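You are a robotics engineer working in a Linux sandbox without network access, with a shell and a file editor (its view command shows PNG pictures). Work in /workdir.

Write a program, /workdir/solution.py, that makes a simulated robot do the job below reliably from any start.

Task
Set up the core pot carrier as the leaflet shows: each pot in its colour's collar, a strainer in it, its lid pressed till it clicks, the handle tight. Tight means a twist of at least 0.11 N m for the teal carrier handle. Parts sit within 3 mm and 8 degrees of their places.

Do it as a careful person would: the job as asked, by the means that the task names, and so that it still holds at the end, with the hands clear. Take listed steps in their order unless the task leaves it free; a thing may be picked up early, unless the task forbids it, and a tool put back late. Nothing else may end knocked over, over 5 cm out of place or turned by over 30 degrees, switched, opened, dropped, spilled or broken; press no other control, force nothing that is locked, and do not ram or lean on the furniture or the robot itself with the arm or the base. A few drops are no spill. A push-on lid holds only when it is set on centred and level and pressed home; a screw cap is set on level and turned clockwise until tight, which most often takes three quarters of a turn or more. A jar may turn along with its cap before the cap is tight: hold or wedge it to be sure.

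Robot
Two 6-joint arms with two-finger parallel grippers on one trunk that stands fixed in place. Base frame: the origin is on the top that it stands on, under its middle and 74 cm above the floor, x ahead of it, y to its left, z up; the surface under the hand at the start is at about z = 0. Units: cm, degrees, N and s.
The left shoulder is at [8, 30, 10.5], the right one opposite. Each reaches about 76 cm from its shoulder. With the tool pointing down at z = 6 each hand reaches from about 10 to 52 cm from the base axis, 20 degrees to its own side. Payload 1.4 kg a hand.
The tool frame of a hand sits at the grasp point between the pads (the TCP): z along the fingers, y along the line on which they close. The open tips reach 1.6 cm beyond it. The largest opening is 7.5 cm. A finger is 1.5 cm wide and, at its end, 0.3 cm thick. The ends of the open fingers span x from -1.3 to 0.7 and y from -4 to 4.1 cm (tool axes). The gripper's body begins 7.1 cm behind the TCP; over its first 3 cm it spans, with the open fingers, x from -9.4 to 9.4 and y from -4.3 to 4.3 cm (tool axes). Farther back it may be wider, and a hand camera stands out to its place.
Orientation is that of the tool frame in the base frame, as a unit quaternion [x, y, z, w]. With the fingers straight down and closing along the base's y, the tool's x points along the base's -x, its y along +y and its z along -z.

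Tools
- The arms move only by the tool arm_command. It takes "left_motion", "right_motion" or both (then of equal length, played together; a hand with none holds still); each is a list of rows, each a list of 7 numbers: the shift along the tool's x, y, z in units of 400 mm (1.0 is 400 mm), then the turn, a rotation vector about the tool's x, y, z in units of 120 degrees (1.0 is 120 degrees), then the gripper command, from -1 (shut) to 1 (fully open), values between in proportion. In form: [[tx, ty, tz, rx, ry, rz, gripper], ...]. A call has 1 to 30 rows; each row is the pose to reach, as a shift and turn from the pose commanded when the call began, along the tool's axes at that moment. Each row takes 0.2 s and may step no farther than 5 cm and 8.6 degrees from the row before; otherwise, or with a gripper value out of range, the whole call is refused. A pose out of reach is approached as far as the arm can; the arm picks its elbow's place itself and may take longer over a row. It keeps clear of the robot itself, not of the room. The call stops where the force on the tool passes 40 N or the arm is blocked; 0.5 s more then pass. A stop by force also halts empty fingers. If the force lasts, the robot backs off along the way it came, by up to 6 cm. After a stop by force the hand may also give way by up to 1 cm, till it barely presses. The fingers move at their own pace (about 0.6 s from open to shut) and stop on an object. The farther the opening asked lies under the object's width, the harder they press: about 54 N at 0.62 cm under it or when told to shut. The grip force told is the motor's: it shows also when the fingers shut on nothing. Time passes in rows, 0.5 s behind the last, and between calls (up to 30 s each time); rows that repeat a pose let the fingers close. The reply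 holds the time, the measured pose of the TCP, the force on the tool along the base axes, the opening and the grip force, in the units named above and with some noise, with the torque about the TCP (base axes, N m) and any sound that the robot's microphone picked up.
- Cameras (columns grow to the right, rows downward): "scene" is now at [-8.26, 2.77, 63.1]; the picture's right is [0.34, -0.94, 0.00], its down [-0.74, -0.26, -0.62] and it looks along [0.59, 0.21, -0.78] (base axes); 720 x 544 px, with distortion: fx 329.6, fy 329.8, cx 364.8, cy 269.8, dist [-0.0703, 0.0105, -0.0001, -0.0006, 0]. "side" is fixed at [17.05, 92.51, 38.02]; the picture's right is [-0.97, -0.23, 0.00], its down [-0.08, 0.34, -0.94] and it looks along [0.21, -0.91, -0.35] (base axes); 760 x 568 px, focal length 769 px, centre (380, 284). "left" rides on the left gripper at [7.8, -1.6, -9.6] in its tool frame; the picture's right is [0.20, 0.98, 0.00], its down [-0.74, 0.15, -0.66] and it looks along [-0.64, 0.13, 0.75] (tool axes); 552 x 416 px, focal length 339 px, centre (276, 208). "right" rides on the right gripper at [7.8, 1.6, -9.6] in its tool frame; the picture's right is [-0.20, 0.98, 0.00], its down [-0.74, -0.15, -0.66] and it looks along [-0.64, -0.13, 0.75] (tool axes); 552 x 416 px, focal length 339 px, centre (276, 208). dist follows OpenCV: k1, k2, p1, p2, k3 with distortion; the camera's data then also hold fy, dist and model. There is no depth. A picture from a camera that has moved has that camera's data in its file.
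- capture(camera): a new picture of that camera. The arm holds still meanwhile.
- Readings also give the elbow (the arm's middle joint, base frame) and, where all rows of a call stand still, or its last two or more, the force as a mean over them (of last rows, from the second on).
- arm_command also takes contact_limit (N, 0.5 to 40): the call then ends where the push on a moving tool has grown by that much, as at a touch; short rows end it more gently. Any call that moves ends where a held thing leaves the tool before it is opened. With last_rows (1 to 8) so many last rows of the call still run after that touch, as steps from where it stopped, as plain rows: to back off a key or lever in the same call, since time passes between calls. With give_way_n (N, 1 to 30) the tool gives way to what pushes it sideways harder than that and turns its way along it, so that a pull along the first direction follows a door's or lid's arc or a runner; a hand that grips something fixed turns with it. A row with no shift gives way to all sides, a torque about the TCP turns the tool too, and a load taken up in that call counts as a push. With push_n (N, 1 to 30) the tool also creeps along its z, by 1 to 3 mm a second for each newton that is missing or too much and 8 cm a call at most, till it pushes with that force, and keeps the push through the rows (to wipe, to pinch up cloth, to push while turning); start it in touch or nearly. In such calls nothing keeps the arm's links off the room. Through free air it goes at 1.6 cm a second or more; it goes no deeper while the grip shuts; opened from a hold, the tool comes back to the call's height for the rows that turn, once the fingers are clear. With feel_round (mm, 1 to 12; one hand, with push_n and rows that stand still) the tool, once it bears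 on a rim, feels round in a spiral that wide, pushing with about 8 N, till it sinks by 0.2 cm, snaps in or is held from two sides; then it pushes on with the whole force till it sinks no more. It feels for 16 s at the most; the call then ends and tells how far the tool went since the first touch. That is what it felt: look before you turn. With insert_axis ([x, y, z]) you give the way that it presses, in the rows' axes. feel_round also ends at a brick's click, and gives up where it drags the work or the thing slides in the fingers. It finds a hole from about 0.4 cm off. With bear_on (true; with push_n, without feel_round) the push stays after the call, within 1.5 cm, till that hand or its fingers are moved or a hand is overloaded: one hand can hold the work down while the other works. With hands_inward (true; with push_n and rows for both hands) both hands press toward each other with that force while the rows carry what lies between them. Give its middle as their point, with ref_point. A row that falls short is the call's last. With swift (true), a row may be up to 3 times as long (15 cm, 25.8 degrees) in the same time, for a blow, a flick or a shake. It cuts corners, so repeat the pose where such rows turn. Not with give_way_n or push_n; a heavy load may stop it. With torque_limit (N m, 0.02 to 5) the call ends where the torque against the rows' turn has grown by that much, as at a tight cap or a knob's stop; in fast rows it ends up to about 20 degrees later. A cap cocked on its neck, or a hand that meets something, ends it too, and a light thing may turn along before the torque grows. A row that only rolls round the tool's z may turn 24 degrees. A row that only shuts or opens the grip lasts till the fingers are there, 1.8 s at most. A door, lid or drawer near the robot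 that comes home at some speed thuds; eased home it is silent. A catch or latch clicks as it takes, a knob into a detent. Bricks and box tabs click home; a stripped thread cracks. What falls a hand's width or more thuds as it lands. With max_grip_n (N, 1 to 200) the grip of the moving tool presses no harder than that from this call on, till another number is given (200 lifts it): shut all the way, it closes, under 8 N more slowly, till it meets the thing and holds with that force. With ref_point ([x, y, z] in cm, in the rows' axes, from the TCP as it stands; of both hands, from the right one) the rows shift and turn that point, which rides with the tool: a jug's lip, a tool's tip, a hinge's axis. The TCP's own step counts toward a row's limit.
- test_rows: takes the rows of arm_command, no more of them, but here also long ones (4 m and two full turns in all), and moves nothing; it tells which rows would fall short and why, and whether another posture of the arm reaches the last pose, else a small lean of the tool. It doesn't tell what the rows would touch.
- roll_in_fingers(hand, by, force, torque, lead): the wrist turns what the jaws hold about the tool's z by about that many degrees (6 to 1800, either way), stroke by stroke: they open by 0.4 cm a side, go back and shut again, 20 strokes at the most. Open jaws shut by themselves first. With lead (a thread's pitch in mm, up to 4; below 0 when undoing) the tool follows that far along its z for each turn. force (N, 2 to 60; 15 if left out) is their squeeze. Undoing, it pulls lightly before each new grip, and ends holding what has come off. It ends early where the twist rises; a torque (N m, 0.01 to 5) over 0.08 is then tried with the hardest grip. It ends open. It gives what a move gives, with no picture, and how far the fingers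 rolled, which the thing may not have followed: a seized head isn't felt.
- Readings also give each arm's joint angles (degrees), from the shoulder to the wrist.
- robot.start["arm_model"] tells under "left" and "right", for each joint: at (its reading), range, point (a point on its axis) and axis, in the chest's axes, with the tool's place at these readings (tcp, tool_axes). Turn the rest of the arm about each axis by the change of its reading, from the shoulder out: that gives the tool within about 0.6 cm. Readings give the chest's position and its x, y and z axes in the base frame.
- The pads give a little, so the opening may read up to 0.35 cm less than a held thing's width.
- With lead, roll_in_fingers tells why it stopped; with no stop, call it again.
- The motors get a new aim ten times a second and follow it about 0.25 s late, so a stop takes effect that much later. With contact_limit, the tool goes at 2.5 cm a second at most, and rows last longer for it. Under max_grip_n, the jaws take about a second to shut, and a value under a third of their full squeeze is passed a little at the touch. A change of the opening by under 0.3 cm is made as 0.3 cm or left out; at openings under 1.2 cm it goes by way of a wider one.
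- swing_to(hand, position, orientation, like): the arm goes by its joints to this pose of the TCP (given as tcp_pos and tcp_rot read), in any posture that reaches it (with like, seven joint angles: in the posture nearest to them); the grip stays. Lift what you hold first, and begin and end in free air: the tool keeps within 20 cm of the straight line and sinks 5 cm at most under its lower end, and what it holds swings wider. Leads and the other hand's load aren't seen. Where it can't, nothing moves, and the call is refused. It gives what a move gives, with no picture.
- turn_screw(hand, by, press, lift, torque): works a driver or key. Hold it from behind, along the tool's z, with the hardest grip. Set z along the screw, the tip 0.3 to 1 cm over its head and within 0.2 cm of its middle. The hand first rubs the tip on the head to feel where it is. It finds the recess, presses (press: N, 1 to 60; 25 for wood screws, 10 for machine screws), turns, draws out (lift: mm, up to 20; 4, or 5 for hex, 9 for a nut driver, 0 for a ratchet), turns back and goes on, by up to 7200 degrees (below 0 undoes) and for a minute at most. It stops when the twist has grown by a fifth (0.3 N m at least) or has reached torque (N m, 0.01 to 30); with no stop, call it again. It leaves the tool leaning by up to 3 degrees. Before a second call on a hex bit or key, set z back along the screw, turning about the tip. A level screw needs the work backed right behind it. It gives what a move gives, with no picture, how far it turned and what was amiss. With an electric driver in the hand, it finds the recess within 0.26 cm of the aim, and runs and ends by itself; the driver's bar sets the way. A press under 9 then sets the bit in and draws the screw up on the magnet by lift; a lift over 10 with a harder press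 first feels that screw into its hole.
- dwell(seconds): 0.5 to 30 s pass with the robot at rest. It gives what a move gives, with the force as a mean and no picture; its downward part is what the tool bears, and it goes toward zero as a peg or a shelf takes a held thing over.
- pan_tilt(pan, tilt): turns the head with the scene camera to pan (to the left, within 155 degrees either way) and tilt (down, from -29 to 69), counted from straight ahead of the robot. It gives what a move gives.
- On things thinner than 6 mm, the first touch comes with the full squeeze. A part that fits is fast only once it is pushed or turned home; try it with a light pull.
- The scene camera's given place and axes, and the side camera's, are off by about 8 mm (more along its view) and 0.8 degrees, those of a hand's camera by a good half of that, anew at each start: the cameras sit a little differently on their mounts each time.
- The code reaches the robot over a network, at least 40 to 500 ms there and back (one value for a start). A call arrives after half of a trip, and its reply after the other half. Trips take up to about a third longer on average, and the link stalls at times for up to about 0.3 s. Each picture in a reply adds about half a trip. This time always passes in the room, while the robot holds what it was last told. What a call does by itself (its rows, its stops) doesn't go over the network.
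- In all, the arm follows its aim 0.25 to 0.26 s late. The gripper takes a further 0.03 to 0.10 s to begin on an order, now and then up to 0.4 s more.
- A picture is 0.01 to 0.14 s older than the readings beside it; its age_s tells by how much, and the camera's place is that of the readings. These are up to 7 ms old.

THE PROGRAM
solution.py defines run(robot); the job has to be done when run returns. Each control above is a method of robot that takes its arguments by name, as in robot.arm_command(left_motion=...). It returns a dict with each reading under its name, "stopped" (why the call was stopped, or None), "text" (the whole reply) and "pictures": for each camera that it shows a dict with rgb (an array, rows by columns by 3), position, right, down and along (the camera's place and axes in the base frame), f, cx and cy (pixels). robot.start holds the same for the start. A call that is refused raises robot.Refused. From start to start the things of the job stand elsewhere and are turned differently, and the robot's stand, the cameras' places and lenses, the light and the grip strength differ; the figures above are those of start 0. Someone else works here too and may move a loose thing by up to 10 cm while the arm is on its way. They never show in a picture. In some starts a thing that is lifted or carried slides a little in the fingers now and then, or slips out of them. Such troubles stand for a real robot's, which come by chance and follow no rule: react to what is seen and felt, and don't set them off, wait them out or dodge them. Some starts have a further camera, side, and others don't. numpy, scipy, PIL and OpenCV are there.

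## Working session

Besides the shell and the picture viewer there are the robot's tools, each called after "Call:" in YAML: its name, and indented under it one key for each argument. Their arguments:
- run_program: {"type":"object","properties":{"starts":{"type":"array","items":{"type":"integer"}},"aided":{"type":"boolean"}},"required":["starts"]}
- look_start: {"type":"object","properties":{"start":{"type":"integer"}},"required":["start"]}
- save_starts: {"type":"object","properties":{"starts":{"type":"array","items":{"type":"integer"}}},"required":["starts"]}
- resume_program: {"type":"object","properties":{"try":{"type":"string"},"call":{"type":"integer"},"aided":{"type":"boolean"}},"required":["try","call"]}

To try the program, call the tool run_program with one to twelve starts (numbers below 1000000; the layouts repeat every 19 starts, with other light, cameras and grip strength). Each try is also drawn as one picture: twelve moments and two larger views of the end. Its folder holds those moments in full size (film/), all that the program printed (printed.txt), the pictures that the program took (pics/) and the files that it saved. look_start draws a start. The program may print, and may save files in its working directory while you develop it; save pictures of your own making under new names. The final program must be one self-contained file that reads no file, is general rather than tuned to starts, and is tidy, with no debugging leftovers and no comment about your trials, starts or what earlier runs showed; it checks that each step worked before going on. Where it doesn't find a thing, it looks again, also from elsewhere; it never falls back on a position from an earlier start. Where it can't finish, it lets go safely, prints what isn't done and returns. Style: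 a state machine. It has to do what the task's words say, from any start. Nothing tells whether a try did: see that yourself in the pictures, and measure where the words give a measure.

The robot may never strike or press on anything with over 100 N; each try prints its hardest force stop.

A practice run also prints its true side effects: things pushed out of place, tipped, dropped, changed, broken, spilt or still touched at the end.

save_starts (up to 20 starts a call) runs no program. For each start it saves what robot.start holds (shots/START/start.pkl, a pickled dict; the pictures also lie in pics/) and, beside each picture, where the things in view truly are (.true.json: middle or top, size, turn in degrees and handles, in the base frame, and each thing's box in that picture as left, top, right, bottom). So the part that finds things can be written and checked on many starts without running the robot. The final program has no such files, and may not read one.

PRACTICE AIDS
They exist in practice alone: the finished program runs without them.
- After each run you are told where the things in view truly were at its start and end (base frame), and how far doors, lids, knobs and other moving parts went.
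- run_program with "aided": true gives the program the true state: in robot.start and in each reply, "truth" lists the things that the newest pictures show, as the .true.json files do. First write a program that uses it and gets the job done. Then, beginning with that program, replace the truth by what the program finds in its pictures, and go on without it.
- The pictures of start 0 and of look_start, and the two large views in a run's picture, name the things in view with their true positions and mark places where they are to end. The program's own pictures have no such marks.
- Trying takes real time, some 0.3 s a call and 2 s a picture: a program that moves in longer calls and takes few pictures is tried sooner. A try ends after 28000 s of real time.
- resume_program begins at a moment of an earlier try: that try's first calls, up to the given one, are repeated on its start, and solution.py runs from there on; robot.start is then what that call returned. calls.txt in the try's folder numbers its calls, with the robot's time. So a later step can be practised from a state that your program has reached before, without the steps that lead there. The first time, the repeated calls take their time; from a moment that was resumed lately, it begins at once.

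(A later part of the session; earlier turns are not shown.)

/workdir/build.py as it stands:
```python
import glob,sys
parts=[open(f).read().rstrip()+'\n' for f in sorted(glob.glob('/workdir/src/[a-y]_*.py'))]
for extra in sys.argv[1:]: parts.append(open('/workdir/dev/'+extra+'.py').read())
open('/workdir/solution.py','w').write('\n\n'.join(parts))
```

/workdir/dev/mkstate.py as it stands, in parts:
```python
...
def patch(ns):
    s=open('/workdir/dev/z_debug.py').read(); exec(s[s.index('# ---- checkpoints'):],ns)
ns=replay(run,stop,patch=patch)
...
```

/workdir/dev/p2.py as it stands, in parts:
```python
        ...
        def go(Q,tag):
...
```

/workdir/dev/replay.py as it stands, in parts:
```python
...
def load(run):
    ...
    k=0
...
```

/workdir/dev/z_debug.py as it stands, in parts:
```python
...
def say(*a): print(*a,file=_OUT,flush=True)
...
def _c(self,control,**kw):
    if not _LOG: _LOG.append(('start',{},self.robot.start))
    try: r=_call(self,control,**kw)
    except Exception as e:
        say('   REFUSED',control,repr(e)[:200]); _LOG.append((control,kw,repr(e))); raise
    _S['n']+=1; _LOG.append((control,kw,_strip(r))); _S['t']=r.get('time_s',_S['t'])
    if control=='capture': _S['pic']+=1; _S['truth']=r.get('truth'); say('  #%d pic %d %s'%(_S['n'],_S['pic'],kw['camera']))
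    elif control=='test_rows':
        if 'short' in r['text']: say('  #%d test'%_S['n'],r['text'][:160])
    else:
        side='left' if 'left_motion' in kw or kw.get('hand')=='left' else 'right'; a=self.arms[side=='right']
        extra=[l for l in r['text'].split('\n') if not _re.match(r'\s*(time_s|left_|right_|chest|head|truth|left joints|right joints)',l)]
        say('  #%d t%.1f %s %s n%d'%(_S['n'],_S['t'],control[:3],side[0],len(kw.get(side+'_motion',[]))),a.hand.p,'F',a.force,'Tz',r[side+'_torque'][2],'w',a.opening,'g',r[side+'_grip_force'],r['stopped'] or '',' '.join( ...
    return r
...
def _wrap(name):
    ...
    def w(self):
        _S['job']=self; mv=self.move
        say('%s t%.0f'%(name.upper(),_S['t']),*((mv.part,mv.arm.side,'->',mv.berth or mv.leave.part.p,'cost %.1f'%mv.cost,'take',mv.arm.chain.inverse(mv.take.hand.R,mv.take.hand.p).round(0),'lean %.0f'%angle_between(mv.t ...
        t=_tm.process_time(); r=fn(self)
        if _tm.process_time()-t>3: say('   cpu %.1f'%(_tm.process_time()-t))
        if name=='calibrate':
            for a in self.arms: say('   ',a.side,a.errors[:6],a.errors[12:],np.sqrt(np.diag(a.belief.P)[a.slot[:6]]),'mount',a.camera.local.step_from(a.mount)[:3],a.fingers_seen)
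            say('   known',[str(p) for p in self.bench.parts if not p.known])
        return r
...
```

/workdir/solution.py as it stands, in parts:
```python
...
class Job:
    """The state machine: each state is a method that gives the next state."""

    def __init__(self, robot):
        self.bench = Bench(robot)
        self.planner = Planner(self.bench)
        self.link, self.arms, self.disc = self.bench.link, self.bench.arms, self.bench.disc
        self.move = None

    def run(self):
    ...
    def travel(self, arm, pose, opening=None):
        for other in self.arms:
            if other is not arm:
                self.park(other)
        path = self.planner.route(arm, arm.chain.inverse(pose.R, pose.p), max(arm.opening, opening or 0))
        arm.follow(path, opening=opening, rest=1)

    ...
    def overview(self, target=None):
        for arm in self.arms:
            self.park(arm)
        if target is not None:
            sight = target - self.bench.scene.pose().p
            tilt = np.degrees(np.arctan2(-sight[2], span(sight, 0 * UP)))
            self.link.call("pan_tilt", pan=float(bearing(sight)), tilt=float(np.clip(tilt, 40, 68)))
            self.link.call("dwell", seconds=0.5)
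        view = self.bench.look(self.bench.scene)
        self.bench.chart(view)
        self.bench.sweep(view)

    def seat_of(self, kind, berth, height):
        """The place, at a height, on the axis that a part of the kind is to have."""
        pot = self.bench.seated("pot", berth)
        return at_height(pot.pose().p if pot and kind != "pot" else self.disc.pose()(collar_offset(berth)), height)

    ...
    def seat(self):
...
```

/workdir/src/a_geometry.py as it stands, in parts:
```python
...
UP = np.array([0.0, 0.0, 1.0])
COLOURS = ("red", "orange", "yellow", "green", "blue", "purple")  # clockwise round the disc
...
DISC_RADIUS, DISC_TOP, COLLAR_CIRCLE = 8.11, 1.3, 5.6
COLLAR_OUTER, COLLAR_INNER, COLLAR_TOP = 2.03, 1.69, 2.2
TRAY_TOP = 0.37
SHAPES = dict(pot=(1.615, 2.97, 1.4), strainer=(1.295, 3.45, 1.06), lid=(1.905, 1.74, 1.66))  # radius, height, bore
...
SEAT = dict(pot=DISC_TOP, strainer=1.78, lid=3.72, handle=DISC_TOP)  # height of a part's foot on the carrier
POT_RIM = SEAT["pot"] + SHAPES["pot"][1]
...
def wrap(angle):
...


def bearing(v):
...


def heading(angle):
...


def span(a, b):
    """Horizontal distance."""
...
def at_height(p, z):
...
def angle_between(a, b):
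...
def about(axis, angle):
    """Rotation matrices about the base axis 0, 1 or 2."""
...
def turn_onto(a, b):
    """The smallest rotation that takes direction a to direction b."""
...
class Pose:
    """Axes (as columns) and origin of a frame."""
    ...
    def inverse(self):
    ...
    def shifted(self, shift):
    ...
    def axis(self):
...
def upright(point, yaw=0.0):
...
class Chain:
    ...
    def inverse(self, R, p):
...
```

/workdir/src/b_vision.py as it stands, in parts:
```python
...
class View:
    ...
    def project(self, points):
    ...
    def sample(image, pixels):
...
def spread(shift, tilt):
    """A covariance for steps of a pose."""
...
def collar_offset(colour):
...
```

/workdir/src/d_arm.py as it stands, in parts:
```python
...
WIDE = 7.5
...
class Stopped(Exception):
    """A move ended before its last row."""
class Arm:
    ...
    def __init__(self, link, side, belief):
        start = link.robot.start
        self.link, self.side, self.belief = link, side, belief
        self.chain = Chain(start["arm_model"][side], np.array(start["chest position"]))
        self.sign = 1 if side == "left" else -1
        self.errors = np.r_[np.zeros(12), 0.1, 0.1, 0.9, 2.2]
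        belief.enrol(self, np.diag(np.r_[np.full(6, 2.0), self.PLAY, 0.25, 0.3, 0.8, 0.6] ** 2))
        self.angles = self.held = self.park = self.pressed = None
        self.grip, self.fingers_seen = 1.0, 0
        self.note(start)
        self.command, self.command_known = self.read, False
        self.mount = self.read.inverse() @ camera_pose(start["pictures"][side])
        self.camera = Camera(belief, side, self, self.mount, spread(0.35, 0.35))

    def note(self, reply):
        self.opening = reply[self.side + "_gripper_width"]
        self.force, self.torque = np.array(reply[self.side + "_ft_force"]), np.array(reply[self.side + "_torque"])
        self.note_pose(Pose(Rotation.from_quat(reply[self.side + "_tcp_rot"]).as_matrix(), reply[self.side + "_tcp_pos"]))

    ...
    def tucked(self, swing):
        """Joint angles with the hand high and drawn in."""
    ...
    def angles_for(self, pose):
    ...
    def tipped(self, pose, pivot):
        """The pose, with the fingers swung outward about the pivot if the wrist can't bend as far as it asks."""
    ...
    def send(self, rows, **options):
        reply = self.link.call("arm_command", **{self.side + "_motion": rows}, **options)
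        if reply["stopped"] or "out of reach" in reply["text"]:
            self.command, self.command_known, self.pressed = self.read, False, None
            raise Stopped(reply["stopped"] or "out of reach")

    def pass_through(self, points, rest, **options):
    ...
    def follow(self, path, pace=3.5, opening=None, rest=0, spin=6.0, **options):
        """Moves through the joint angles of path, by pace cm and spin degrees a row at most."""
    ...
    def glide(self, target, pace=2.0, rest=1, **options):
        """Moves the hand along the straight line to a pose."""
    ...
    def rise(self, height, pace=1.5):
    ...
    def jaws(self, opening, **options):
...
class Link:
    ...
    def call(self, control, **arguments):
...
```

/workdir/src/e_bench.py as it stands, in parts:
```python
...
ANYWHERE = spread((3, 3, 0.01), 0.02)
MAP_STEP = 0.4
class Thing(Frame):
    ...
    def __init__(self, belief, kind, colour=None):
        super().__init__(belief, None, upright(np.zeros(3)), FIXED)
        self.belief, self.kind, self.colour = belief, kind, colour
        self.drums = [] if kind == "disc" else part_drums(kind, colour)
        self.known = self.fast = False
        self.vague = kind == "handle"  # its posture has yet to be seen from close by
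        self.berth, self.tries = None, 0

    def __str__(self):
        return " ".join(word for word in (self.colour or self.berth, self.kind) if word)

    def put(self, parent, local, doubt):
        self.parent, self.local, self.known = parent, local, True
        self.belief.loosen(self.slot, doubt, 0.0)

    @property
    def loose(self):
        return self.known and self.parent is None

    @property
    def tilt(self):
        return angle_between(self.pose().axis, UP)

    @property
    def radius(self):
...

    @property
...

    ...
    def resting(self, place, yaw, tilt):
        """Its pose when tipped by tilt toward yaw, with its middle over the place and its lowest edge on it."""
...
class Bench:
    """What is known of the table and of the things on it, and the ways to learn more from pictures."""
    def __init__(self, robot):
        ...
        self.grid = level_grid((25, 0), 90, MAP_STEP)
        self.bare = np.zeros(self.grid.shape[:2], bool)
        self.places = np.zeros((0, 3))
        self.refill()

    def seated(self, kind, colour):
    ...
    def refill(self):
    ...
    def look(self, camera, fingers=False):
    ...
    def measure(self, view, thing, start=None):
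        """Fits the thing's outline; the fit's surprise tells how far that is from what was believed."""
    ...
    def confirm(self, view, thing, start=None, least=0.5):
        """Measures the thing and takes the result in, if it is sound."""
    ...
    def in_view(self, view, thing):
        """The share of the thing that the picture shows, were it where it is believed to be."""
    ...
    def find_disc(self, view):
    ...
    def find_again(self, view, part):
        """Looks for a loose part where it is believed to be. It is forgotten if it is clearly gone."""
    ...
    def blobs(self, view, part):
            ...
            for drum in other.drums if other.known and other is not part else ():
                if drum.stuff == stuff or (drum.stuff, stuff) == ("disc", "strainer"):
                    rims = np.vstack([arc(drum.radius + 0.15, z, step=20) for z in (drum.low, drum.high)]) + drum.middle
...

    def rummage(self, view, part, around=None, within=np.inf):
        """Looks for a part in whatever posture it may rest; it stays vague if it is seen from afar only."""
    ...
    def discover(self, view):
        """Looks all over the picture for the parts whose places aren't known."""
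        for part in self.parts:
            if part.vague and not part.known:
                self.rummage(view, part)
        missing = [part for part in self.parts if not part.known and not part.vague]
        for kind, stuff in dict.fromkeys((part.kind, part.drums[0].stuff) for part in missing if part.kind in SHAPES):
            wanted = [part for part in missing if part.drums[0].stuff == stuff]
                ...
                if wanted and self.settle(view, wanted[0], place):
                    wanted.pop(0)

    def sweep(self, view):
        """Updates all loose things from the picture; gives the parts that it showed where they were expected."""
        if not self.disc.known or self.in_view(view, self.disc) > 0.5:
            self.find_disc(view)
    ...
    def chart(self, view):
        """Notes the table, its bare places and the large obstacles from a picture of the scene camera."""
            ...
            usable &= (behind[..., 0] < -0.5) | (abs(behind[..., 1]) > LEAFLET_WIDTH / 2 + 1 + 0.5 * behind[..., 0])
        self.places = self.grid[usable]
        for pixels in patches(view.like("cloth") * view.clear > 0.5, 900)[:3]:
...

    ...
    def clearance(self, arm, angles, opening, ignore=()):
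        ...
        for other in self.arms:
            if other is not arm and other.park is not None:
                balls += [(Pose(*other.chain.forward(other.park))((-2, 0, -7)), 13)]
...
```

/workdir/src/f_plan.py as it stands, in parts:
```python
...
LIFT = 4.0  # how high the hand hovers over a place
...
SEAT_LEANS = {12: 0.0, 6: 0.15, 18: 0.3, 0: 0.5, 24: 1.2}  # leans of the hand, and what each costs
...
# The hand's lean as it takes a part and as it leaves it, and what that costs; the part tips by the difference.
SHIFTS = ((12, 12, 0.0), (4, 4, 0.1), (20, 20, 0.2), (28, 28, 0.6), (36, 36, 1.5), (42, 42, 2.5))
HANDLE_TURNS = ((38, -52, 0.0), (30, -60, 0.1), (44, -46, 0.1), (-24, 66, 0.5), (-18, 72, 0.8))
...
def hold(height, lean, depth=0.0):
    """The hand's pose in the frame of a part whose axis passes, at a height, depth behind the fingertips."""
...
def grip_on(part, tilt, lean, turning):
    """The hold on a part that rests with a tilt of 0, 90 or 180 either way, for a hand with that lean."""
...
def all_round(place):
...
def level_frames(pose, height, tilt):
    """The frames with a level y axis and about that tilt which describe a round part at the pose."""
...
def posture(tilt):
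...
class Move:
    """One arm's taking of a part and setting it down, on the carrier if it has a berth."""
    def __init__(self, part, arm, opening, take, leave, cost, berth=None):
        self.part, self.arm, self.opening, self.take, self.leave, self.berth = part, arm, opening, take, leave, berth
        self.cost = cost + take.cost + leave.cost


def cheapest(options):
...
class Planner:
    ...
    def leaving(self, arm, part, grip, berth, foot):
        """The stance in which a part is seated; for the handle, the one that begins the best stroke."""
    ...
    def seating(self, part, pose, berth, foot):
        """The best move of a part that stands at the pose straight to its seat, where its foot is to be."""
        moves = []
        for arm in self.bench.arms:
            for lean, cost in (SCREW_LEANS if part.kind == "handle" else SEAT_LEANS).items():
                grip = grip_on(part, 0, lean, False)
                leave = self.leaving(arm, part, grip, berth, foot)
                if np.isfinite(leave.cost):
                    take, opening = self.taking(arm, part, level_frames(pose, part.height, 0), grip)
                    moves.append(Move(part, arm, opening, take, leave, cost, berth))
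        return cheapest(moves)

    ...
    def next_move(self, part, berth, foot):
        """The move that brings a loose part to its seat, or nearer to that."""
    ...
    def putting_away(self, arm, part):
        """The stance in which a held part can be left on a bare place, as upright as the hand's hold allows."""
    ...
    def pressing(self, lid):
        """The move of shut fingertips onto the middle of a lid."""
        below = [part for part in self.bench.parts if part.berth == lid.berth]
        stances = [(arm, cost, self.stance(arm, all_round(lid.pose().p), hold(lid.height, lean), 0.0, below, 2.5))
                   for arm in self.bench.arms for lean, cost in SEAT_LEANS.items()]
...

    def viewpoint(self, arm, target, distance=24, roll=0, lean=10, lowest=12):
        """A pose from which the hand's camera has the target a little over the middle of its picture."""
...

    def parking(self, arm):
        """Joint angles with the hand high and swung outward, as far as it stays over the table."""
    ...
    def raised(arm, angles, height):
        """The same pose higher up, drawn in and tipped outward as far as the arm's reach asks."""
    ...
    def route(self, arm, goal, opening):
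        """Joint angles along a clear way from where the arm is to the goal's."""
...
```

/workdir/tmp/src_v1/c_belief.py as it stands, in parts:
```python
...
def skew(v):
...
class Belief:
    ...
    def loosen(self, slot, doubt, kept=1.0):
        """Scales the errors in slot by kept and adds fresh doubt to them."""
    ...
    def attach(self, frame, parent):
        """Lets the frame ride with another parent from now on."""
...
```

View /workdir/runs/003_start0/pics/016_right.png

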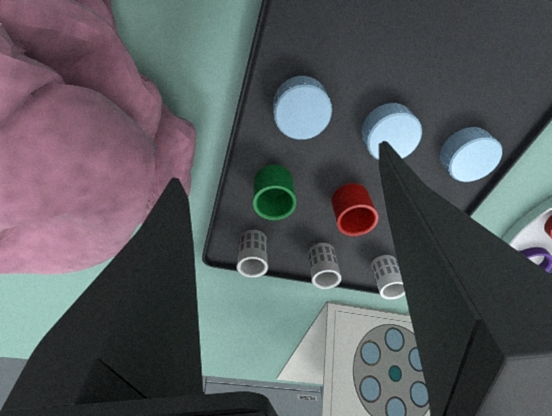

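View /workdir/runs/004_start1/pics/000_left.png

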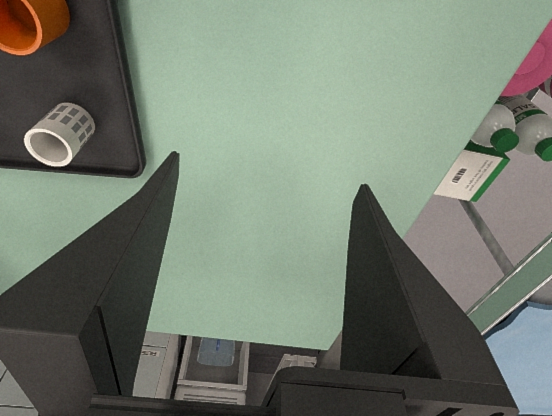

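```bash
cd /workdir && cat > src/g_job.py <<'EOF'
# ---------------------------------------------------------------------------------------------- the job

CENTRE = "centre"
STEPS = [(kind, colour) for kind in SHAPES for colour in COLOURS] + [("handle", CENTRE)]
GRIP = dict(pot=14.0, strainer=14.0, lid=14.0, handle=25.0)  # N
# Heights of a part's foot: as it arrives over the carrier, as it enters its seat, and as it is let go.
HOVER = dict(pot=5.0, strainer=6.9, lid=7.3, handle=6.3)
ENTRY = dict(pot=COLLAR_TOP, strainer=POT_RIM, lid=POT_RIM, handle=STUD_TOP)
LET_GO = dict(pot=SEAT["pot"], strainer=2.25, lid=3.85, handle=1.6)
PRESS_LIMIT = 33.0  # N
TWIST = 0.15  # N m
VIEWS = (dict(), dict(roll=55, lean=5), dict(roll=-55, lean=25))
MOST_TRIES, MOST_LOOKS, MOST_TROUBLES = 16, 18, 20


class Job:
    """The state machine: each state is a method that gives the next state."""

    def __init__(self, robot):
        self.bench = Bench(robot)
        self.planner = Planner(self.bench)
        self.link, self.arms, self.disc = self.bench.link, self.bench.arms, self.bench.disc
        self.part = self.move = self.lessons = self.unseen = None
        self.looks = self.troubles = self.clicks = 0

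    def run(self):
        state = self.survey
        while state:
            try:
                state = state()
            except (Stopped, self.link.robot.Refused):
                self.troubles += 1
                state = self.recover if self.troubles < MOST_TROUBLES else self.finish if self.troubles < MOST_TROUBLES + 3 else None
        for kind, berth in self.pending():
            print(f"Not done: {kind} ({berth})")

    # ---- helpers

    def pending(self):
        """The leaflet's steps that are still to do, in their order."""
        parts = [self.bench.seated(*step) for step in STEPS]
        return [step for step, part in zip(STEPS, parts) if not (part and part.fast)]

    def arms_near(self, place):
        return sorted(self.arms, key=lambda arm: span(arm.chain.base, place))

    def park(self, arm):
        if not arm.parked:
            arm.follow(self.planner.route(arm, arm.park, arm.opening))

    def travel(self, arm, pose, opening=None):
        for other in self.arms:
            if other is not arm:
                self.park(other)
        path = self.planner.route(arm, arm.angles_for(pose), max(arm.opening, opening or 0))
        arm.follow(path, opening=opening, rest=1)

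    def inspect(self, target, arms=None, **how):
        """Looks at a place with the camera of the first arm that can, and takes in all that it shows."""
        for arm in arms or self.arms_near(target):
            pose = self.planner.viewpoint(arm, target, **how)
            if pose:
                self.travel(arm, pose, None if arm.held else WIDE)
                view = self.bench.look(arm.camera, fingers=arm.fingers_seen < 3 and not arm.held)
                self.bench.sweep(view)
                return view
        return None

    def overview(self, target):
        for arm in self.arms:
            self.park(arm)
        sight = target - self.bench.scene.pose().p
        tilt = np.degrees(np.arctan2(-sight[2], span(sight, 0 * UP)))
        self.link.call("pan_tilt", pan=float(np.clip(bearing(sight), -90, 90)), tilt=float(np.clip(tilt, 40, 68)))
        self.link.call("dwell", seconds=0.5)
        view = self.bench.look(self.bench.scene)
        self.bench.chart(view)
        self.bench.sweep(view)

    def seat_of(self, kind, berth, height):
        """The place, at a height, on the axis that a part of the kind is to have."""
        if berth == CENTRE:
            return at_height(self.disc.pose().p, height)
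        pot = self.bench.seated("pot", berth)
        return at_height(pot.pose().p if pot and kind != "pot" else self.disc.pose()(collar_offset(berth)), height)

    def hand_for(self, foot, axis=UP):
        """The hand's pose, turned as planned, that holds the part along the axis with its foot at that place."""
        R, local = self.move.leave.hand.R, self.part.local
        R = turn_onto(R @ local.axis, axis) @ R
        return Pose(R, foot - R @ local.p)

    def over_seat(self, height):
        foot = self.seat_of(self.part.kind, self.move.berth, height)
        return self.move.arm.tipped(self.hand_for(foot), foot)

    def off_seat(self):
        return span(self.part.pose().p, self.seat_of(self.part.kind, self.part.berth or self.move.berth, 0))

    def taking_stance(self):
        """The planned hold on the part where it is now believed to be, or None if that no longer suits."""
        move, part, planned = self.move, self.part, self.move.take.part
        tilt = posture(np.degrees(np.arctan2(-planned.R[2, 0], planned.R[2, 2])))
        if not part.known or span(part.pose().p, planned.p) > 1.5 or angle_between(part.pose().axis, planned.axis) > 30:
            return None
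        frame = max(level_frames(part.pose(), part.height, tilt), key=lambda frame: np.trace(frame.R.T @ planned.R))
        stance = self.planner.stance(move.arm, [frame], planned.inverse() @ move.take.hand, move.opening, [part])
        return stance if np.isfinite(stance.cost) else None

    def watch_carrier(self, view, berth):
        found = self.bench.find_disc(view)
        for part in self.bench.parts:
            guide = part.kind == "lid" if berth == CENTRE else part.kind == "pot" and part.berth == berth
            if found and guide and part.berth and part is not self.part:
                self.bench.confirm(view, part)
        return found

    def watch(self):
        """Looks at the held part, which may have slid, and at where it is to go; tells whether both were seen."""
        bench, part, view = self.bench, self.part, self.bench.look(self.move.arm.camera)
        lever = np.block([[np.eye(3), -skew(part.local.p - 0.8 * UP)], [np.zeros((3, 3)), np.eye(3)]])
        slide = lever @ spread((0.35, 0.02, 0.8), (1, 8, 1)) @ lever.T
        bench.belief.loosen(part.slot, 0.004 * slide)
        found = not self.move.berth or self.watch_carrier(view, self.move.berth)
        return bench.recover(view, part, slide) and found

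    def jostle(self, share=1.0):
        """Allows for the carrier having been nudged."""
        self.bench.belief.loosen(self.disc.slot, share ** 2 * spread((0.04, 0.04, 0), (0, 0, 0.4)))

    def let_go(self, opening, parent, local, doubt):
        self.move.arm.held = None
        self.part.put(parent, local, doubt)
        self.move.arm.jaws(opening)

    def sits_well(self, part):
        return (self.off_seat() < 0.35 and part.tilt < 12
                and part.pose().p[2] < SEAT[part.kind] + dict(pot=0.45, strainer=0.6, lid=0.75, handle=0.75)[part.kind])

    def unseat(self, part, seen):
        """Takes a part on the carrier for a loose one again."""
        self.bench.belief.attach(part, None)
        part.berth, part.fast, part.known, part.vague = None, False, seen, not seen
        self.bench.refill()

    # ---- states

    def survey(self):
        """Clears the view and finds the table and what is on it."""
        bench = self.bench
        if not len(bench.places):
            view = bench.view(self.link.robot.start["pictures"]["scene"], bench.scene)
            bench.chart(view)
            bench.sweep(view)
        for arm in self.arms:
            arm.follow(np.linspace(arm.true, self.planner.raised(arm, arm.true, 3), 4), opening=WIDE)
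            arm.follow(np.linspace(arm.true, arm.tucked(arm.true[0]), 8))
            arm.park = self.planner.parking(arm)
        places = [35 * heading(angle) for angle in (0.0, 40.0, -40.0)]
        for place in [self.disc.pose().p] * self.disc.known + places:
            self.overview(place)
            if self.disc.known:
                return self.choose
        for place in places:
            self.inspect(place, distance=34, lowest=18)
            if self.disc.known:
                return self.choose
        return self.finish

    def calibrate(self):
        """Shows the disc to each hand's camera from several sides, which tells where the hands truly are."""
        if self.lessons is None:
            views = (dict(distance=30, lowest=15),) + VIEWS[1:]
            self.lessons = [(arm, how) for arm in self.arms_near(self.disc.pose().p)[::-1] for how in views]
        arm, how = self.lessons.pop(0)
        self.inspect(self.disc.middle(), [arm], **how)
        return self.choose

    def choose(self):
        """Picks the next part and plans its move."""
        bench, pending = self.bench, self.pending()
        if not self.disc.known:
            return self.survey
        if self.lessons != []:
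            return self.calibrate
        if not pending:
            return self.verify
        kind = pending[0][0]
        berths = [berth for other, berth in pending if other == kind]
        parts = [part for part in bench.parts if part.kind == kind and not part.fast]
        if max(part.tries for part in parts) > MOST_TRIES:
            return self.finish
        self.part = next((part for part in parts if part.berth), None)
        if self.part:
            self.part.tries += 1
            return self.check
        self.part = min(parts, key=lambda part: (part.known, not part.vague))
        if not any(part.known for part in parts) or (self.part.vague and not self.part.known and self.looks < 4):
            return self.search
        base = self.arms_near(self.disc.pose().p)[0].chain.base
        part = self.part = min((part for part in parts if part.known), key=lambda part: span(part.middle(), base) + 20 * part.stuck
                               - 30 * (span(part.middle(), self.disc.pose().p) < DISC_RADIUS + 1 or part.vague))
        part.tries += 1
        berth = part.colour or max(berths, key=lambda berth: span(self.seat_of(kind, berth, 0), base))
        self.move = None if part.vague else self.planner.next_move(part, berth, self.seat_of(kind, berth, LET_GO[kind]))
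        return self.approach if self.move else self.examine

    def search(self):
        """Takes one more look for a missing part, where it most likely is and hasn't been looked for."""
        bench, part = self.bench, self.part
        if self.looks % (MOST_LOOKS // 2) == 0:
            self.unseen = bench.usable.copy()
        self.looks += 1
        part.vague |= self.looks > 4
        near = np.exp(-0.5 * (span(bench.grid, part.middle()) / 8) ** 2) * part.pose().p.any()
        odds = self.unseen * (np.where(bench.bare, 0.15, 1.0) + 20 * near)
        odds = cv2.GaussianBlur(np.float32(odds), (0, 0), 6 / MAP_STEP) * self.unseen
        target = bench.grid[np.unravel_index(odds.argmax(), odds.shape)]
        if self.looks % 4 == 2:
            self.overview(target)
        else:
            view = self.inspect(target, distance=28, lowest=14, **VIEWS[self.looks // 4 % 3])
            self.unseen &= span(bench.grid, target) > 5
            if view:
                shown = view.sample(cv2.erode(view.clear, np.ones((41, 41), np.uint8), borderValue=0), view.project(bench.grid)) > 0.5
                self.unseen &= ~(shown & (span(bench.grid, view.pose.p) < 30))
        return self.choose if self.looks < MOST_LOOKS or part.known else self.finish

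    def examine(self):
        """Looks closely at a part whose posture is unsure or for which no move was found."""
        part = self.part
        part.stuck += not part.vague
        self.inspect(part.middle(), distance=22, lowest=10, **VIEWS[(part.tries - 1) % 3])
        return self.choose

    def approach(self):
        """Hovers over the part and checks that it is still there and can be reached."""
        move, bench = self.move, self.bench
        self.travel(move.arm, move.take.hand.shifted(LIFT * UP), move.opening)
        view = bench.look(move.arm.camera)
        if self.part not in bench.sweep(view):
            return self.examine if self.part.known else self.choose
        return self.grasp if self.taking_stance() else self.choose

    def grasp(self):
        move, bench, part, arm = self.move, self.bench, self.part, self.move.arm
        arm.glide(self.taking_stance().hand, 1.2)
        view = bench.look(arm.camera)
        if bench.recover(view, part, spread((0.4, 0.4, 0.05), 1), 0.45) or bench.in_view(view, part) < 0.4:
            arm.jaws(0, max_grip_n=GRIP[part.kind])
            if -0.6 < arm.opening - 2 * part.radius < 0.3:
                bench.belief.attach(part, arm)
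                slope = np.degrees(np.arctan2(part.local.axis[0], part.local.axis[2]))
                part.local = Pose(about(1, slope), part.local.p * (1, 0, 1))
                bench.belief.loosen(part.slot, spread(0.02, (0.3, 0.7, 0.3)), (1, 0, 1, 0, 1, 0))
                arm.held, self.looks, self.clicks = part, 0, self.link.clicks
                arm.rise(LIFT)
                return self.carry if move.berth else self.set_down
            arm.jaws(move.opening)
        arm.rise(LIFT)
        part.vague = True
        return self.examine

    def set_down(self):
        """Leaves the held part on a bare place."""
        move, bench, part, arm = self.move, self.bench, self.part, self.move.arm
        rest = move.leave.part
        high = rest.p + LIFT * UP
        self.travel(arm, arm.tipped(self.hand_for(high, rest.axis), high))
        self.watch()
        arm.glide(self.hand_for(rest.p + 0.8 * UP, rest.axis), 1.0)
        self.watch()
        arm.glide(self.hand_for(rest.p, rest.axis), 0.3)
        middle, tilt = at_height(part.middle(), 0), angle_between(rest.axis, UP)
        doubt = spread((0.3, 0.3, 0.01), 0.02) if posture(tilt) != 90 else spread((0.5, 0.5, 0.1), 4)
        self.let_go(move.opening, None, part.resting(middle, bearing(rest.axis), posture(tilt)), doubt)
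        arm.rise(LIFT)
        part.vague = not bench.find_again(bench.look(arm.camera), part)
        return self.choose

    def put_away(self):
        """Finds a bare place for a held part that can't be seated as it is held."""
        move = self.move
        move.berth, move.leave = None, self.planner.putting_away(move.arm, self.part)
        return self.set_down if move.leave else self.finish

    def carry(self):
        """Brings the held part over its seat."""
        move, part, arm = self.move, self.part, self.move.arm
        move.tries += 1
        foot = self.seat_of(part.kind, move.berth, LET_GO[part.kind])
        move.leave = self.planner.leaving(arm, part, part.local.inverse(), move.berth, foot)
        if not np.isfinite(move.leave.cost) or move.tries > 4:
            return self.put_away
        self.travel(arm, self.over_seat(HOVER[part.kind]))
        if not self.watch():
            if not self.inspect(self.disc.middle(), [arm], distance=30, lowest=15) or move.tries > 1:
                self.overview(self.disc.pose().p)
            return self.carry
        return self.align if self.off_seat() < 1.5 and part.pose().p[2] > HOVER[part.kind] - 1.5 else self.carry

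    def align(self):
        """Lowers the held part in steps, by sight, to just over its seat."""
        part, arm = self.part, self.move.arm
        for gap in (1.3, 0.45, 0.3, 0.3):
            arm.glide(self.over_seat(ENTRY[part.kind] + gap), 0.8)
            if not self.watch() or self.off_seat() > 1.0:
                arm.rise(HOVER[part.kind] - ENTRY[part.kind] - gap)
                return self.carry
            if gap < 1 and self.off_seat() < 0.07:
                break
        return self.insert

    def insert(self):
        """Lowers the part into its seat; where it bears on a rim, it is moved round in a small spiral."""
        part, arm = self.part, self.move.arm
        goal = self.over_seat(LET_GO[part.kind])
        arm.glide(goal, 0.4)
        if arm.hand.p[2] > goal.p[2] + 0.35 and part.kind != "lid":
            turns = np.linspace(0, 2, 17)
            spiral = heading(360 * turns) * 0.14 * turns[:, None] + 0.3 * UP
            arm.follow(arm.chain.inverse(np.tile(goal.R, (len(turns) + 1, 1, 1)), goal.p + np.vstack([spiral, 0 * UP])), 0.25, rest=1)
            self.jostle(4)
        self.jostle()
        if arm.hand.p[2] < goal.p[2] + (0.7 if part.kind == "lid" else 0.35):
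            self.watch()
            if self.off_seat() < 0.35 and part.pose().p[2] < max(ENTRY[part.kind] - 0.4, LET_GO[part.kind] + 0.7 * (part.kind == "lid")):
                return self.release
        arm.glide(self.over_seat(HOVER[part.kind]), 0.8)
        return self.carry

    def release(self):
        part, arm, berth = self.part, self.move.arm, self.move.berth
        local = upright(at_height(self.disc.pose().inverse()(self.seat_of(part.kind, berth, 0)), SEAT[part.kind]))
        part.berth = berth
        self.bench.refill()
        if part.kind == "handle":
            arm.held = None
            part.put(self.disc, local, spread((0.03, 0.03, 0.3), 1))
            return self.screw
        self.let_go(2 * part.radius + 0.7, self.disc, local, spread((0.06, 0.06, 0.3), 2))
        arm.rise(LIFT)
        return self.check

    def check(self):
        """Makes sure by sight that a part which was left on the carrier sits in its seat."""
        bench, part = self.bench, self.part
        arm = min(self.arms, key=lambda arm: span(arm.hand.p, part.middle()))
        seen = False
        for how in (None,) * bool(span(arm.hand.p, part.middle()) < 3) + VIEWS:
            view = bench.look(arm.camera) if how is None else self.inspect(part.middle(), **how)
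            if view and self.watch_carrier(view, part.berth) and bench.recover(view, part, spread((0.4, 0.4, 0.9), (10, 10, 1))):
                if self.sits_well(part):
                    part.fast = part.kind in ("pot", "strainer") or (part.kind == "lid" and self.link.clicks > self.clicks)
                    return self.choose if part.fast else self.press if part.kind == "lid" else self.regrip
                if seen:
                    break
                seen = True
        self.unseat(part, seen)
        return self.choose

    def press(self):
        """Presses on the middle of a lid with shut fingertips, harder and harder, till it clicks."""
        lid = self.part
        move = self.move = self.planner.pressing(lid)
        if not move:
            return self.finish
        arm = move.arm
        self.travel(arm, move.take.hand.shifted(1.5 * UP), 0.0)
        if abs(arm.angles_for(move.take.hand) - arm.angles_for(lid.last_view)).max() > 25 if hasattr(lid, "last_view") else False:
            pass
        top = move.take.hand.shifted(lid.pose().p - move.take.part.p)
        arm.glide(top.shifted(0.15 * UP), 0.6)
        idle = arm.force[2]
        for depth in np.arange(0.7, 4.0, 0.35):
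            arm.glide(top.shifted(-depth * UP), 0.2)
            if self.link.clicks > self.clicks or arm.force[2] - idle > PRESS_LIMIT:
                break
        arm.glide(top.shifted(0.3 * UP), 0.6, rest=0)
        arm.glide(top.shifted(3.0 * UP), 1.2)
        self.jostle()
        if self.link.clicks == self.clicks:
            lid.stuck += 1
            if lid.stuck % 2 == 0:
                self.unseat(lid, True)
            return self.choose
        lid.fast = True
        lid.put(self.disc, upright(at_height(lid.local.p, SEAT["lid"])), spread((0.05, 0.05, 0.03), 0.5))
        return self.choose

    def regrip(self):
        return self.finish

    def screw(self):
        return self.finish

    def verify(self):
        return self.finish

    def recover(self):
        """After a stopped move: notes a part that was lost, and gets the hands clear."""
        bench = self.bench
        self.jostle(10)
        for arm in self.arms:
            part = arm.held
            if part and arm.empty:
                arm.held = None
                part.put(None, upright(at_height(part.middle(), 0)), ANYWHERE)
                part.known, part.vague, self.looks = False, True, 0
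            elif not part and arm.grip == -1 and arm.opening > 0.5:
                arm.jaws(arm.opening + 1.0)
            if not arm.parked:
                arm.rise(3.0)
        if self.move and self.move.arm.held:
            return self.carry if self.move.berth else self.put_away
        return self.choose

    def finish(self):
        """Sets down what is still held and takes the hands away."""
        for arm in self.arms:
            if arm.held:
                stance = self.planner.putting_away(arm, arm.held)
                if stance:
                    self.travel(arm, stance.hand.shifted(LIFT * UP))
                    arm.glide(stance.hand, 0.6)
                arm.held = None
            if arm.grip == -1 and arm.opening > 0.5:
                arm.jaws(arm.opening + 1.2)
                arm.rise(LIFT)
            self.park(arm)
        return None


def run(robot):
    Job(robot).run()
EOF
python - <<'EOF'
import re
def sub(f,a,b,n=1):
    s=open(f).read(); assert s.count(a)>=1,(f,a); open(f,'w').write(s.replace(a,b) if n==0 else s.replace(a,b,n))
sub('src/g_job.py','''        if abs(arm.angles_for(move.take.hand) - arm.angles_for(lid.last_view)).max() > 25 if hasattr(lid, "last_view") else False:
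            pass
''','''        view = self.bench.look(arm.camera)
        if not self.watch_carrier(view, lid.berth) or span(lid.pose().p, move.take.part.p) > 1:
            return self.choose
''')
sub('src/a_geometry.py','COLLAR_OUTER, COLLAR_INNER, COLLAR_TOP = 2.03, 1.69, 2.2\nTRAY_TOP = 0.37','COLLAR_OUTER, COLLAR_INNER, COLLAR_TOP = 2.03, 1.69, 2.2\nSTUD_TOP, TRAY_TOP = 2.1, 0.37')
sub('src/d_arm.py','''        self.angles = self.held = self.park = self.pressed = None
        self.grip, self.fingers_seen = 1.0, 0
        self.note(start)
''','''        self.angles = self.held = self.pressed = None
        self.grip, self.fingers_seen = 1.0, 0
        self.note(start)
        self.park = self.tucked(self.true[0])
''')
sub('src/d_arm.py','''    def note(self, reply):''','''    @property
    def parked(self):
        return abs(self.true - self.park).max() < 8

    @property
    def empty(self):
        return not self.held or self.opening < 2 * self.held.radius - 0.8

    def note(self, reply):''')
sub('src/d_arm.py','''        if reply["stopped"] or "out of reach" in reply["text"]:
            self.command, self.command_known, self.pressed = self.read, False, None
            raise Stopped(reply["stopped"] or "out of reach")
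''','''        if reply["stopped"] or "out of reach" in reply["text"] or (self.held and self.empty):
            self.command, self.command_known, self.pressed = self.read, False, None
            raise Stopped(reply["stopped"] or "")
''')
sub('src/e_bench.py','self.berth, self.tries = None, 0','self.berth, self.tries, self.stuck = None, 0, 0')
sub('src/e_bench.py','''        self.bare = np.zeros(self.grid.shape[:2], bool)
''','''        self.bare, self.usable = np.zeros((2,) + self.grid.shape[:2], bool)
''')
sub('src/e_bench.py','self.places = self.grid[usable]','self.usable, self.places = usable, self.grid[usable]')
sub('src/e_bench.py','if other is not arm and other.park is not None:','if other is not arm:')
sub('src/e_bench.py','''        for part in self.parts:
            if part.vague and not part.known:
                self.rummage(view, part)
        missing = [part for part in self.parts if not part.known and not part.vague]
''','''        missing = sorted((part for part in self.parts if not part.known), key=lambda part: part.vague)
''')
sub('src/e_bench.py','''                    wanted.pop(0)
''','''                    wanted.pop(0)
        for part in missing:
            if part.vague and not part.known:
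                self.rummage(view, part)
''')
sub('src/f_plan.py','''        self.cost = cost + take.cost + leave.cost
''','''        self.cost, self.tries = cost + take.cost + leave.cost, 0
''')
s=open('src/f_plan.py').read()
a=s.index('        stances = [(arm, cost, self.stance(arm, all_round(lid'); b=s.index('    def viewpoint')
s=s[:a]+'''        moves = []
        for arm in self.bench.arms:
            for lean, cost in SEAT_LEANS.items():
                stance = self.stance(arm, all_round(lid.pose().p), hold(lid.height, lean), 0.0, below, 3.0)
                moves.append(Move(lid, arm, 0.0, stance, stance, cost + 1.5 * arm.parked, lid.berth))
        return cheapest(moves)

'''+s[b:]
s=s.replace("SHIFTS = ((12, 12, 0.0), (4, 4, 0.1), (20, 20, 0.2), (28, 28, 0.6), (36, 36, 1.5), (42, 42, 2.5))","SHIFTS = tuple((lean, lean, cost) for lean, cost in {12: 0.0, 4: 0.1, 20: 0.2, 28: 0.6, -12: 0.8, -22: 1.2, 36: 1.5, 42: 2.5}.items())")
open('src/f_plan.py','w').write(s)
EOF
python dev/t14.py 2>&1 | cut -c1-220
```

```text
0 r disc 35 True [16.9 -9.8  1.4] yaw -122 tilt 89 r6.6(11/12 r37)r3.4(38/52 r35)l2.2(0/0 r35)s120 1.2s | l3.5(39/52 r28)l2.2(0/0 r35)s120 0.4s | 
1 r disc 27 False [0.  0.  3.6] yaw 0 tilt 0 
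2 r disc 34 False [0.  0.  3.6] yaw 0 tilt 0 
3 r disc 27 False [0.  0.  3.6] yaw 0 tilt 0 
4 r disc 23 True [ -0.7 -47.1   1.3] yaw -34 tilt 90 r3.7(24/66 r27)r2.1(0/0 r23)s120 0.4s | r4.2(30/60 r27)r2.1(0/0 r23)s120 0.4s | 
5 r disc 25 False [0.  0.  3.6] yaw 0 tilt 0 
6 r disc 37 True [ 25.  -14.5   1.8] yaw 30 tilt 88 r6.6(14/12 r22)l3.5(38/52 r29)l2.3(0/0 r36)s120 1.2s | r3.7(32/60 r35)l2.3(0/0 r36)s120 0.4s | 
7 r disc 28 True [ 11.8 -46.3   1.3] yaw 169 tilt 91 r3.9(25/66 r29)r2.1(0/0 r27)s120 0.5s | r3.8(23/66 r29)r2.1(0/0 r27)s120 0.4s | 
8 r disc 17 True [  6.9 -48.1   1.3] yaw -62 tilt 91 r4.2(25/66 r27)r2.1(0/0 r16)s120 0.4s | r7.8(13/12 r30)r3.4(38/52 r27)r2.1(0/0 r16)s120 0.8s | 
9 r disc 22 True [  0.9 -46.3   1.4] yaw 118 tilt 89 r3.9(29/60 r32)r2.1(0/0 r22)s120 0.4s | r3.9(25/66 r31)r2.1(0/0 r22)s120 0.4s | 
10 r disc 25 False [0.  0.  3.6] yaw 0 tilt 0 
11 r disc 32 False [0.  0.  3.6] yaw 0 tilt 0 
12 r disc 34 False [0.  0.  3.6] yaw 0 tilt 0 
13 r disc 42 False [0.  0.  3.6] yaw 0 tilt 0 
14 r disc 29 False [0.  0.  3.6] yaw 0 tilt 0 
15 r disc 37 True [ 26.2 -20.3   1.8] yaw -100 tilt 88 r9.5(24/22 r41)l3.5(38/52 r26)l2.3(0/0 r36)s120 0.9s | l3.3(40/52 r27)l2.3(0/0 r36)s120 0.5s | 
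16 r disc 28 False [0.  0.  3.6] yaw 0 tilt 0 
17 r disc 40 False [0.  0.  3.6] yaw 0 tilt 0 
18 r disc 25 False [0.  0.  3.6] yaw 0 tilt 0 
```

```bash
cd /workdir && wc -l src/*.py && grep -n "STUD_TOP\|def parked\|def empty\|self.usable\|self.stuck" src/*.py | head -20 && cat dev/p2.py | head -40
```

```text
  179 src/a_geometry.py
  429 src/b_vision.py
   76 src/c_belief.py
  221 src/d_arm.py
  357 src/e_bench.py
  263 src/f_plan.py
  436 src/g_job.py
 1961 total
src/a_geometry.py:13:STUD_TOP, TRAY_TOP = 2.1, 0.37
src/d_arm.py:40:    def parked(self):
src/d_arm.py:44:    def empty(self):
src/e_bench.py:17:        self.berth, self.tries, self.stuck = None, 0, 0
src/e_bench.py:67:        self.bare, self.usable = np.zeros((2,) + self.grid.shape[:2], bool)
src/e_bench.py:311:        self.usable, self.places = usable, self.grid[usable]
src/g_job.py:8:ENTRY = dict(pot=COLLAR_TOP, strainer=POT_RIM, lid=POT_RIM, handle=STUD_TOP)
def run(robot):
    try:
        job=Job(robot); arm=job.arms[1]; ch=arm.chain; cmd=[arm.read]; rng=np.random.default_rng(1); out=[]
        def J2A(q): a=np.array(q,float); a[...,1:4]=np.cumsum(a[...,1:4],-1); return a
        def A2J(a): q=a.copy(); q[...,2:4]-=a[...,1:3]; return q
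        def go(Q,tag):
            R,p=ch.forward(J2A(Q)); c=cmd[0]
            rows=np.c_[(p-c.p)@c.R/40,np.degrees(rotvec(c.R.T@R))/120,np.ones(len(p))]
            r=arm.send(rows.tolist()); cmd[0]=Pose(R[-1],p[-1]); out.append((tag,np.array(Q),A2J(arm.angles),r['time_s'],arm.force))
        def dwell(s):
            r=job.link.call('dwell',seconds=s); out.append(('dwell',out[-1][1][-1:],A2J(arm.angles),r['time_s'],arm.force))
        q0=A2J(arm.angles); q=A2J(ch.inverse(pointing(0,12),arm.chain.base+np.array([30,0,14.])))
        go(np.linspace(q0,q,9)[1:],'go'); dwell(1); q1=q.copy()
        for k in range(36):
            q=q+0.12*(1 if (k+6)%24<12 else -1); go([q,q],'ramp')
        for k in range(40):
            q=q+rng.normal(size=6)*rng.choice([0.15,0.4,1.0])-0.15*(q-q1); go([q,q],'rand')
        for k in range(8):
            t=q1+rng.normal(size=6)*2.5; go(np.linspace(q,t,4)[1:],'big'); q=t; dwell(0.5); dwell(2)
        for amps in ((0.9,-0.6,0.3,0),(0.8,-0.65,0.5,-0.35,0.2,0),(0.6,0.6,-0.4,-0.4,0.2,0.2,0)):
            for k in range(8):
                q=q1+rng.normal(size=6)*1.0; go([q+a for a in amps],'dith%d'%len(amps))
        _pk.dump(out,open('fr.pkl','wb'))
    except BaseException:
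        say(_tb.format_exc()); print(_tb.format_exc()[-300:])
```

```bash
cd /workdir && cat > dev/p3.py <<'EOF'
STEPS[:]=STEPS[-1:]
def _swing(job,start,a0,a1,push,**opt):
    arm=job.move.arm; pivot=job.disc.pose().p
    R=about(2,np.linspace(a0,a1,13))
    arm.follow(arm.chain.inverse(R@start.R,pivot+R@(start.p-pivot)-push*UP),spin=4,**opt)
def _ins(self):
    say('PROBE insert'); arm=self.move.arm; part=self.part; b=self.bench
    for h in (2.0,1.7,1.4,1.1,0.8):
        arm.glide(self.over_seat(h),0.3,rest=3); say('   cmd',h,'foot',part.pose().p-self.disc.pose().p)
        v=b.look(arm.camera); f=b.measure(v,part); say('   seen',f.pose.p-self.disc.pose().p,f.support)
    over=self.link.robot.start['right_tcp_pos'][2]>12.3
    say('   mode over' if over else '   mode limit')
    foot=max(part.pose().p[2],1.3); start=self.over_seat(foot); arm.held=None; part.berth=CENTRE
    part.put(self.disc,upright((0,0,foot)),spread((0.03,0.03,0.3),1))
    S=self.move.leave.stroke; stops=0
    for k in range(8):
        a=0
        try:
            if over:
                for a in np.arange(0,S,20): _swing(self,start,-a,-a-20,0.8,rest=2)
            else: _swing(self,start,0,-S,0.8,rest=0,torque_limit=0.15)
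        except Stopped as e: say('   STOP',e); stops+=1
        a=float(wrap(bearing(arm.hand.R[:,1])-bearing(start.R[:,1]))); say('   turned',a)
        now=arm.hand
        _swing(self,start,a,a,0.0,rest=2)
        arm.jaws(4.0)
        _swing(self,start,a,0,0.0,rest=1)
        v=b.look(arm.camera); self.jostle(5); b.find_disc(v); b.belief.loosen(part.slot,spread((0.02,0.02,0.1),0.5)); b.confirm(v,part)
        say('   disc yaw',bearing(self.disc.pose().R[:,0]),'handle',part.local.p,part.tilt)
        if stops>=3 or k==7: break
        grip=grip_on(part,0,angle_between(start.axis,-UP),False)
        start=Pose(self.move.leave.part.R,part.pose().p)@grip
        arm.glide(start,0.5); arm.jaws(0,max_grip_n=25)
    arm.rise(4); self.inspect(self.disc.middle(),[arm],distance=22,lean=30)
    self.link.call('capture',camera='scene')
    return None
Job.insert=_ins
EOF
python - <<'EOF'
s=open('/workdir/dev/z_debug.py').read()
s=s.replace("""if name=='approach' else ()))""","""if name=='approach' else (self.part,)))""")
s=s.replace("""r['stopped'] or '',""","""r['stopped'] or '',r.get('heard') or '',""")
open('/workdir/dev/z_debug.py','w').write(s)
EOF
python build.py z_debug p3 && python - <<'EOF'
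import pickle
for i in range(19):
    d=pickle.load(open(f'/workdir/shots/{i}/start.pkl','rb')); print(i,d['right_tcp_pos'][2],end='; ')
EOF
```

```text
0 12.55; 1 11.89; 2 11.89; 3 11.87; 4 11.64; 5 11.9; 6 12.57; 7 11.71; 8 12.31; 9 11.72; 10 12.1; 11 11.9; 12 12.64; 13 11.91; 14 11.91; 15 12.68; 16 11.87; 17 11.9; 18 11.8; 
```

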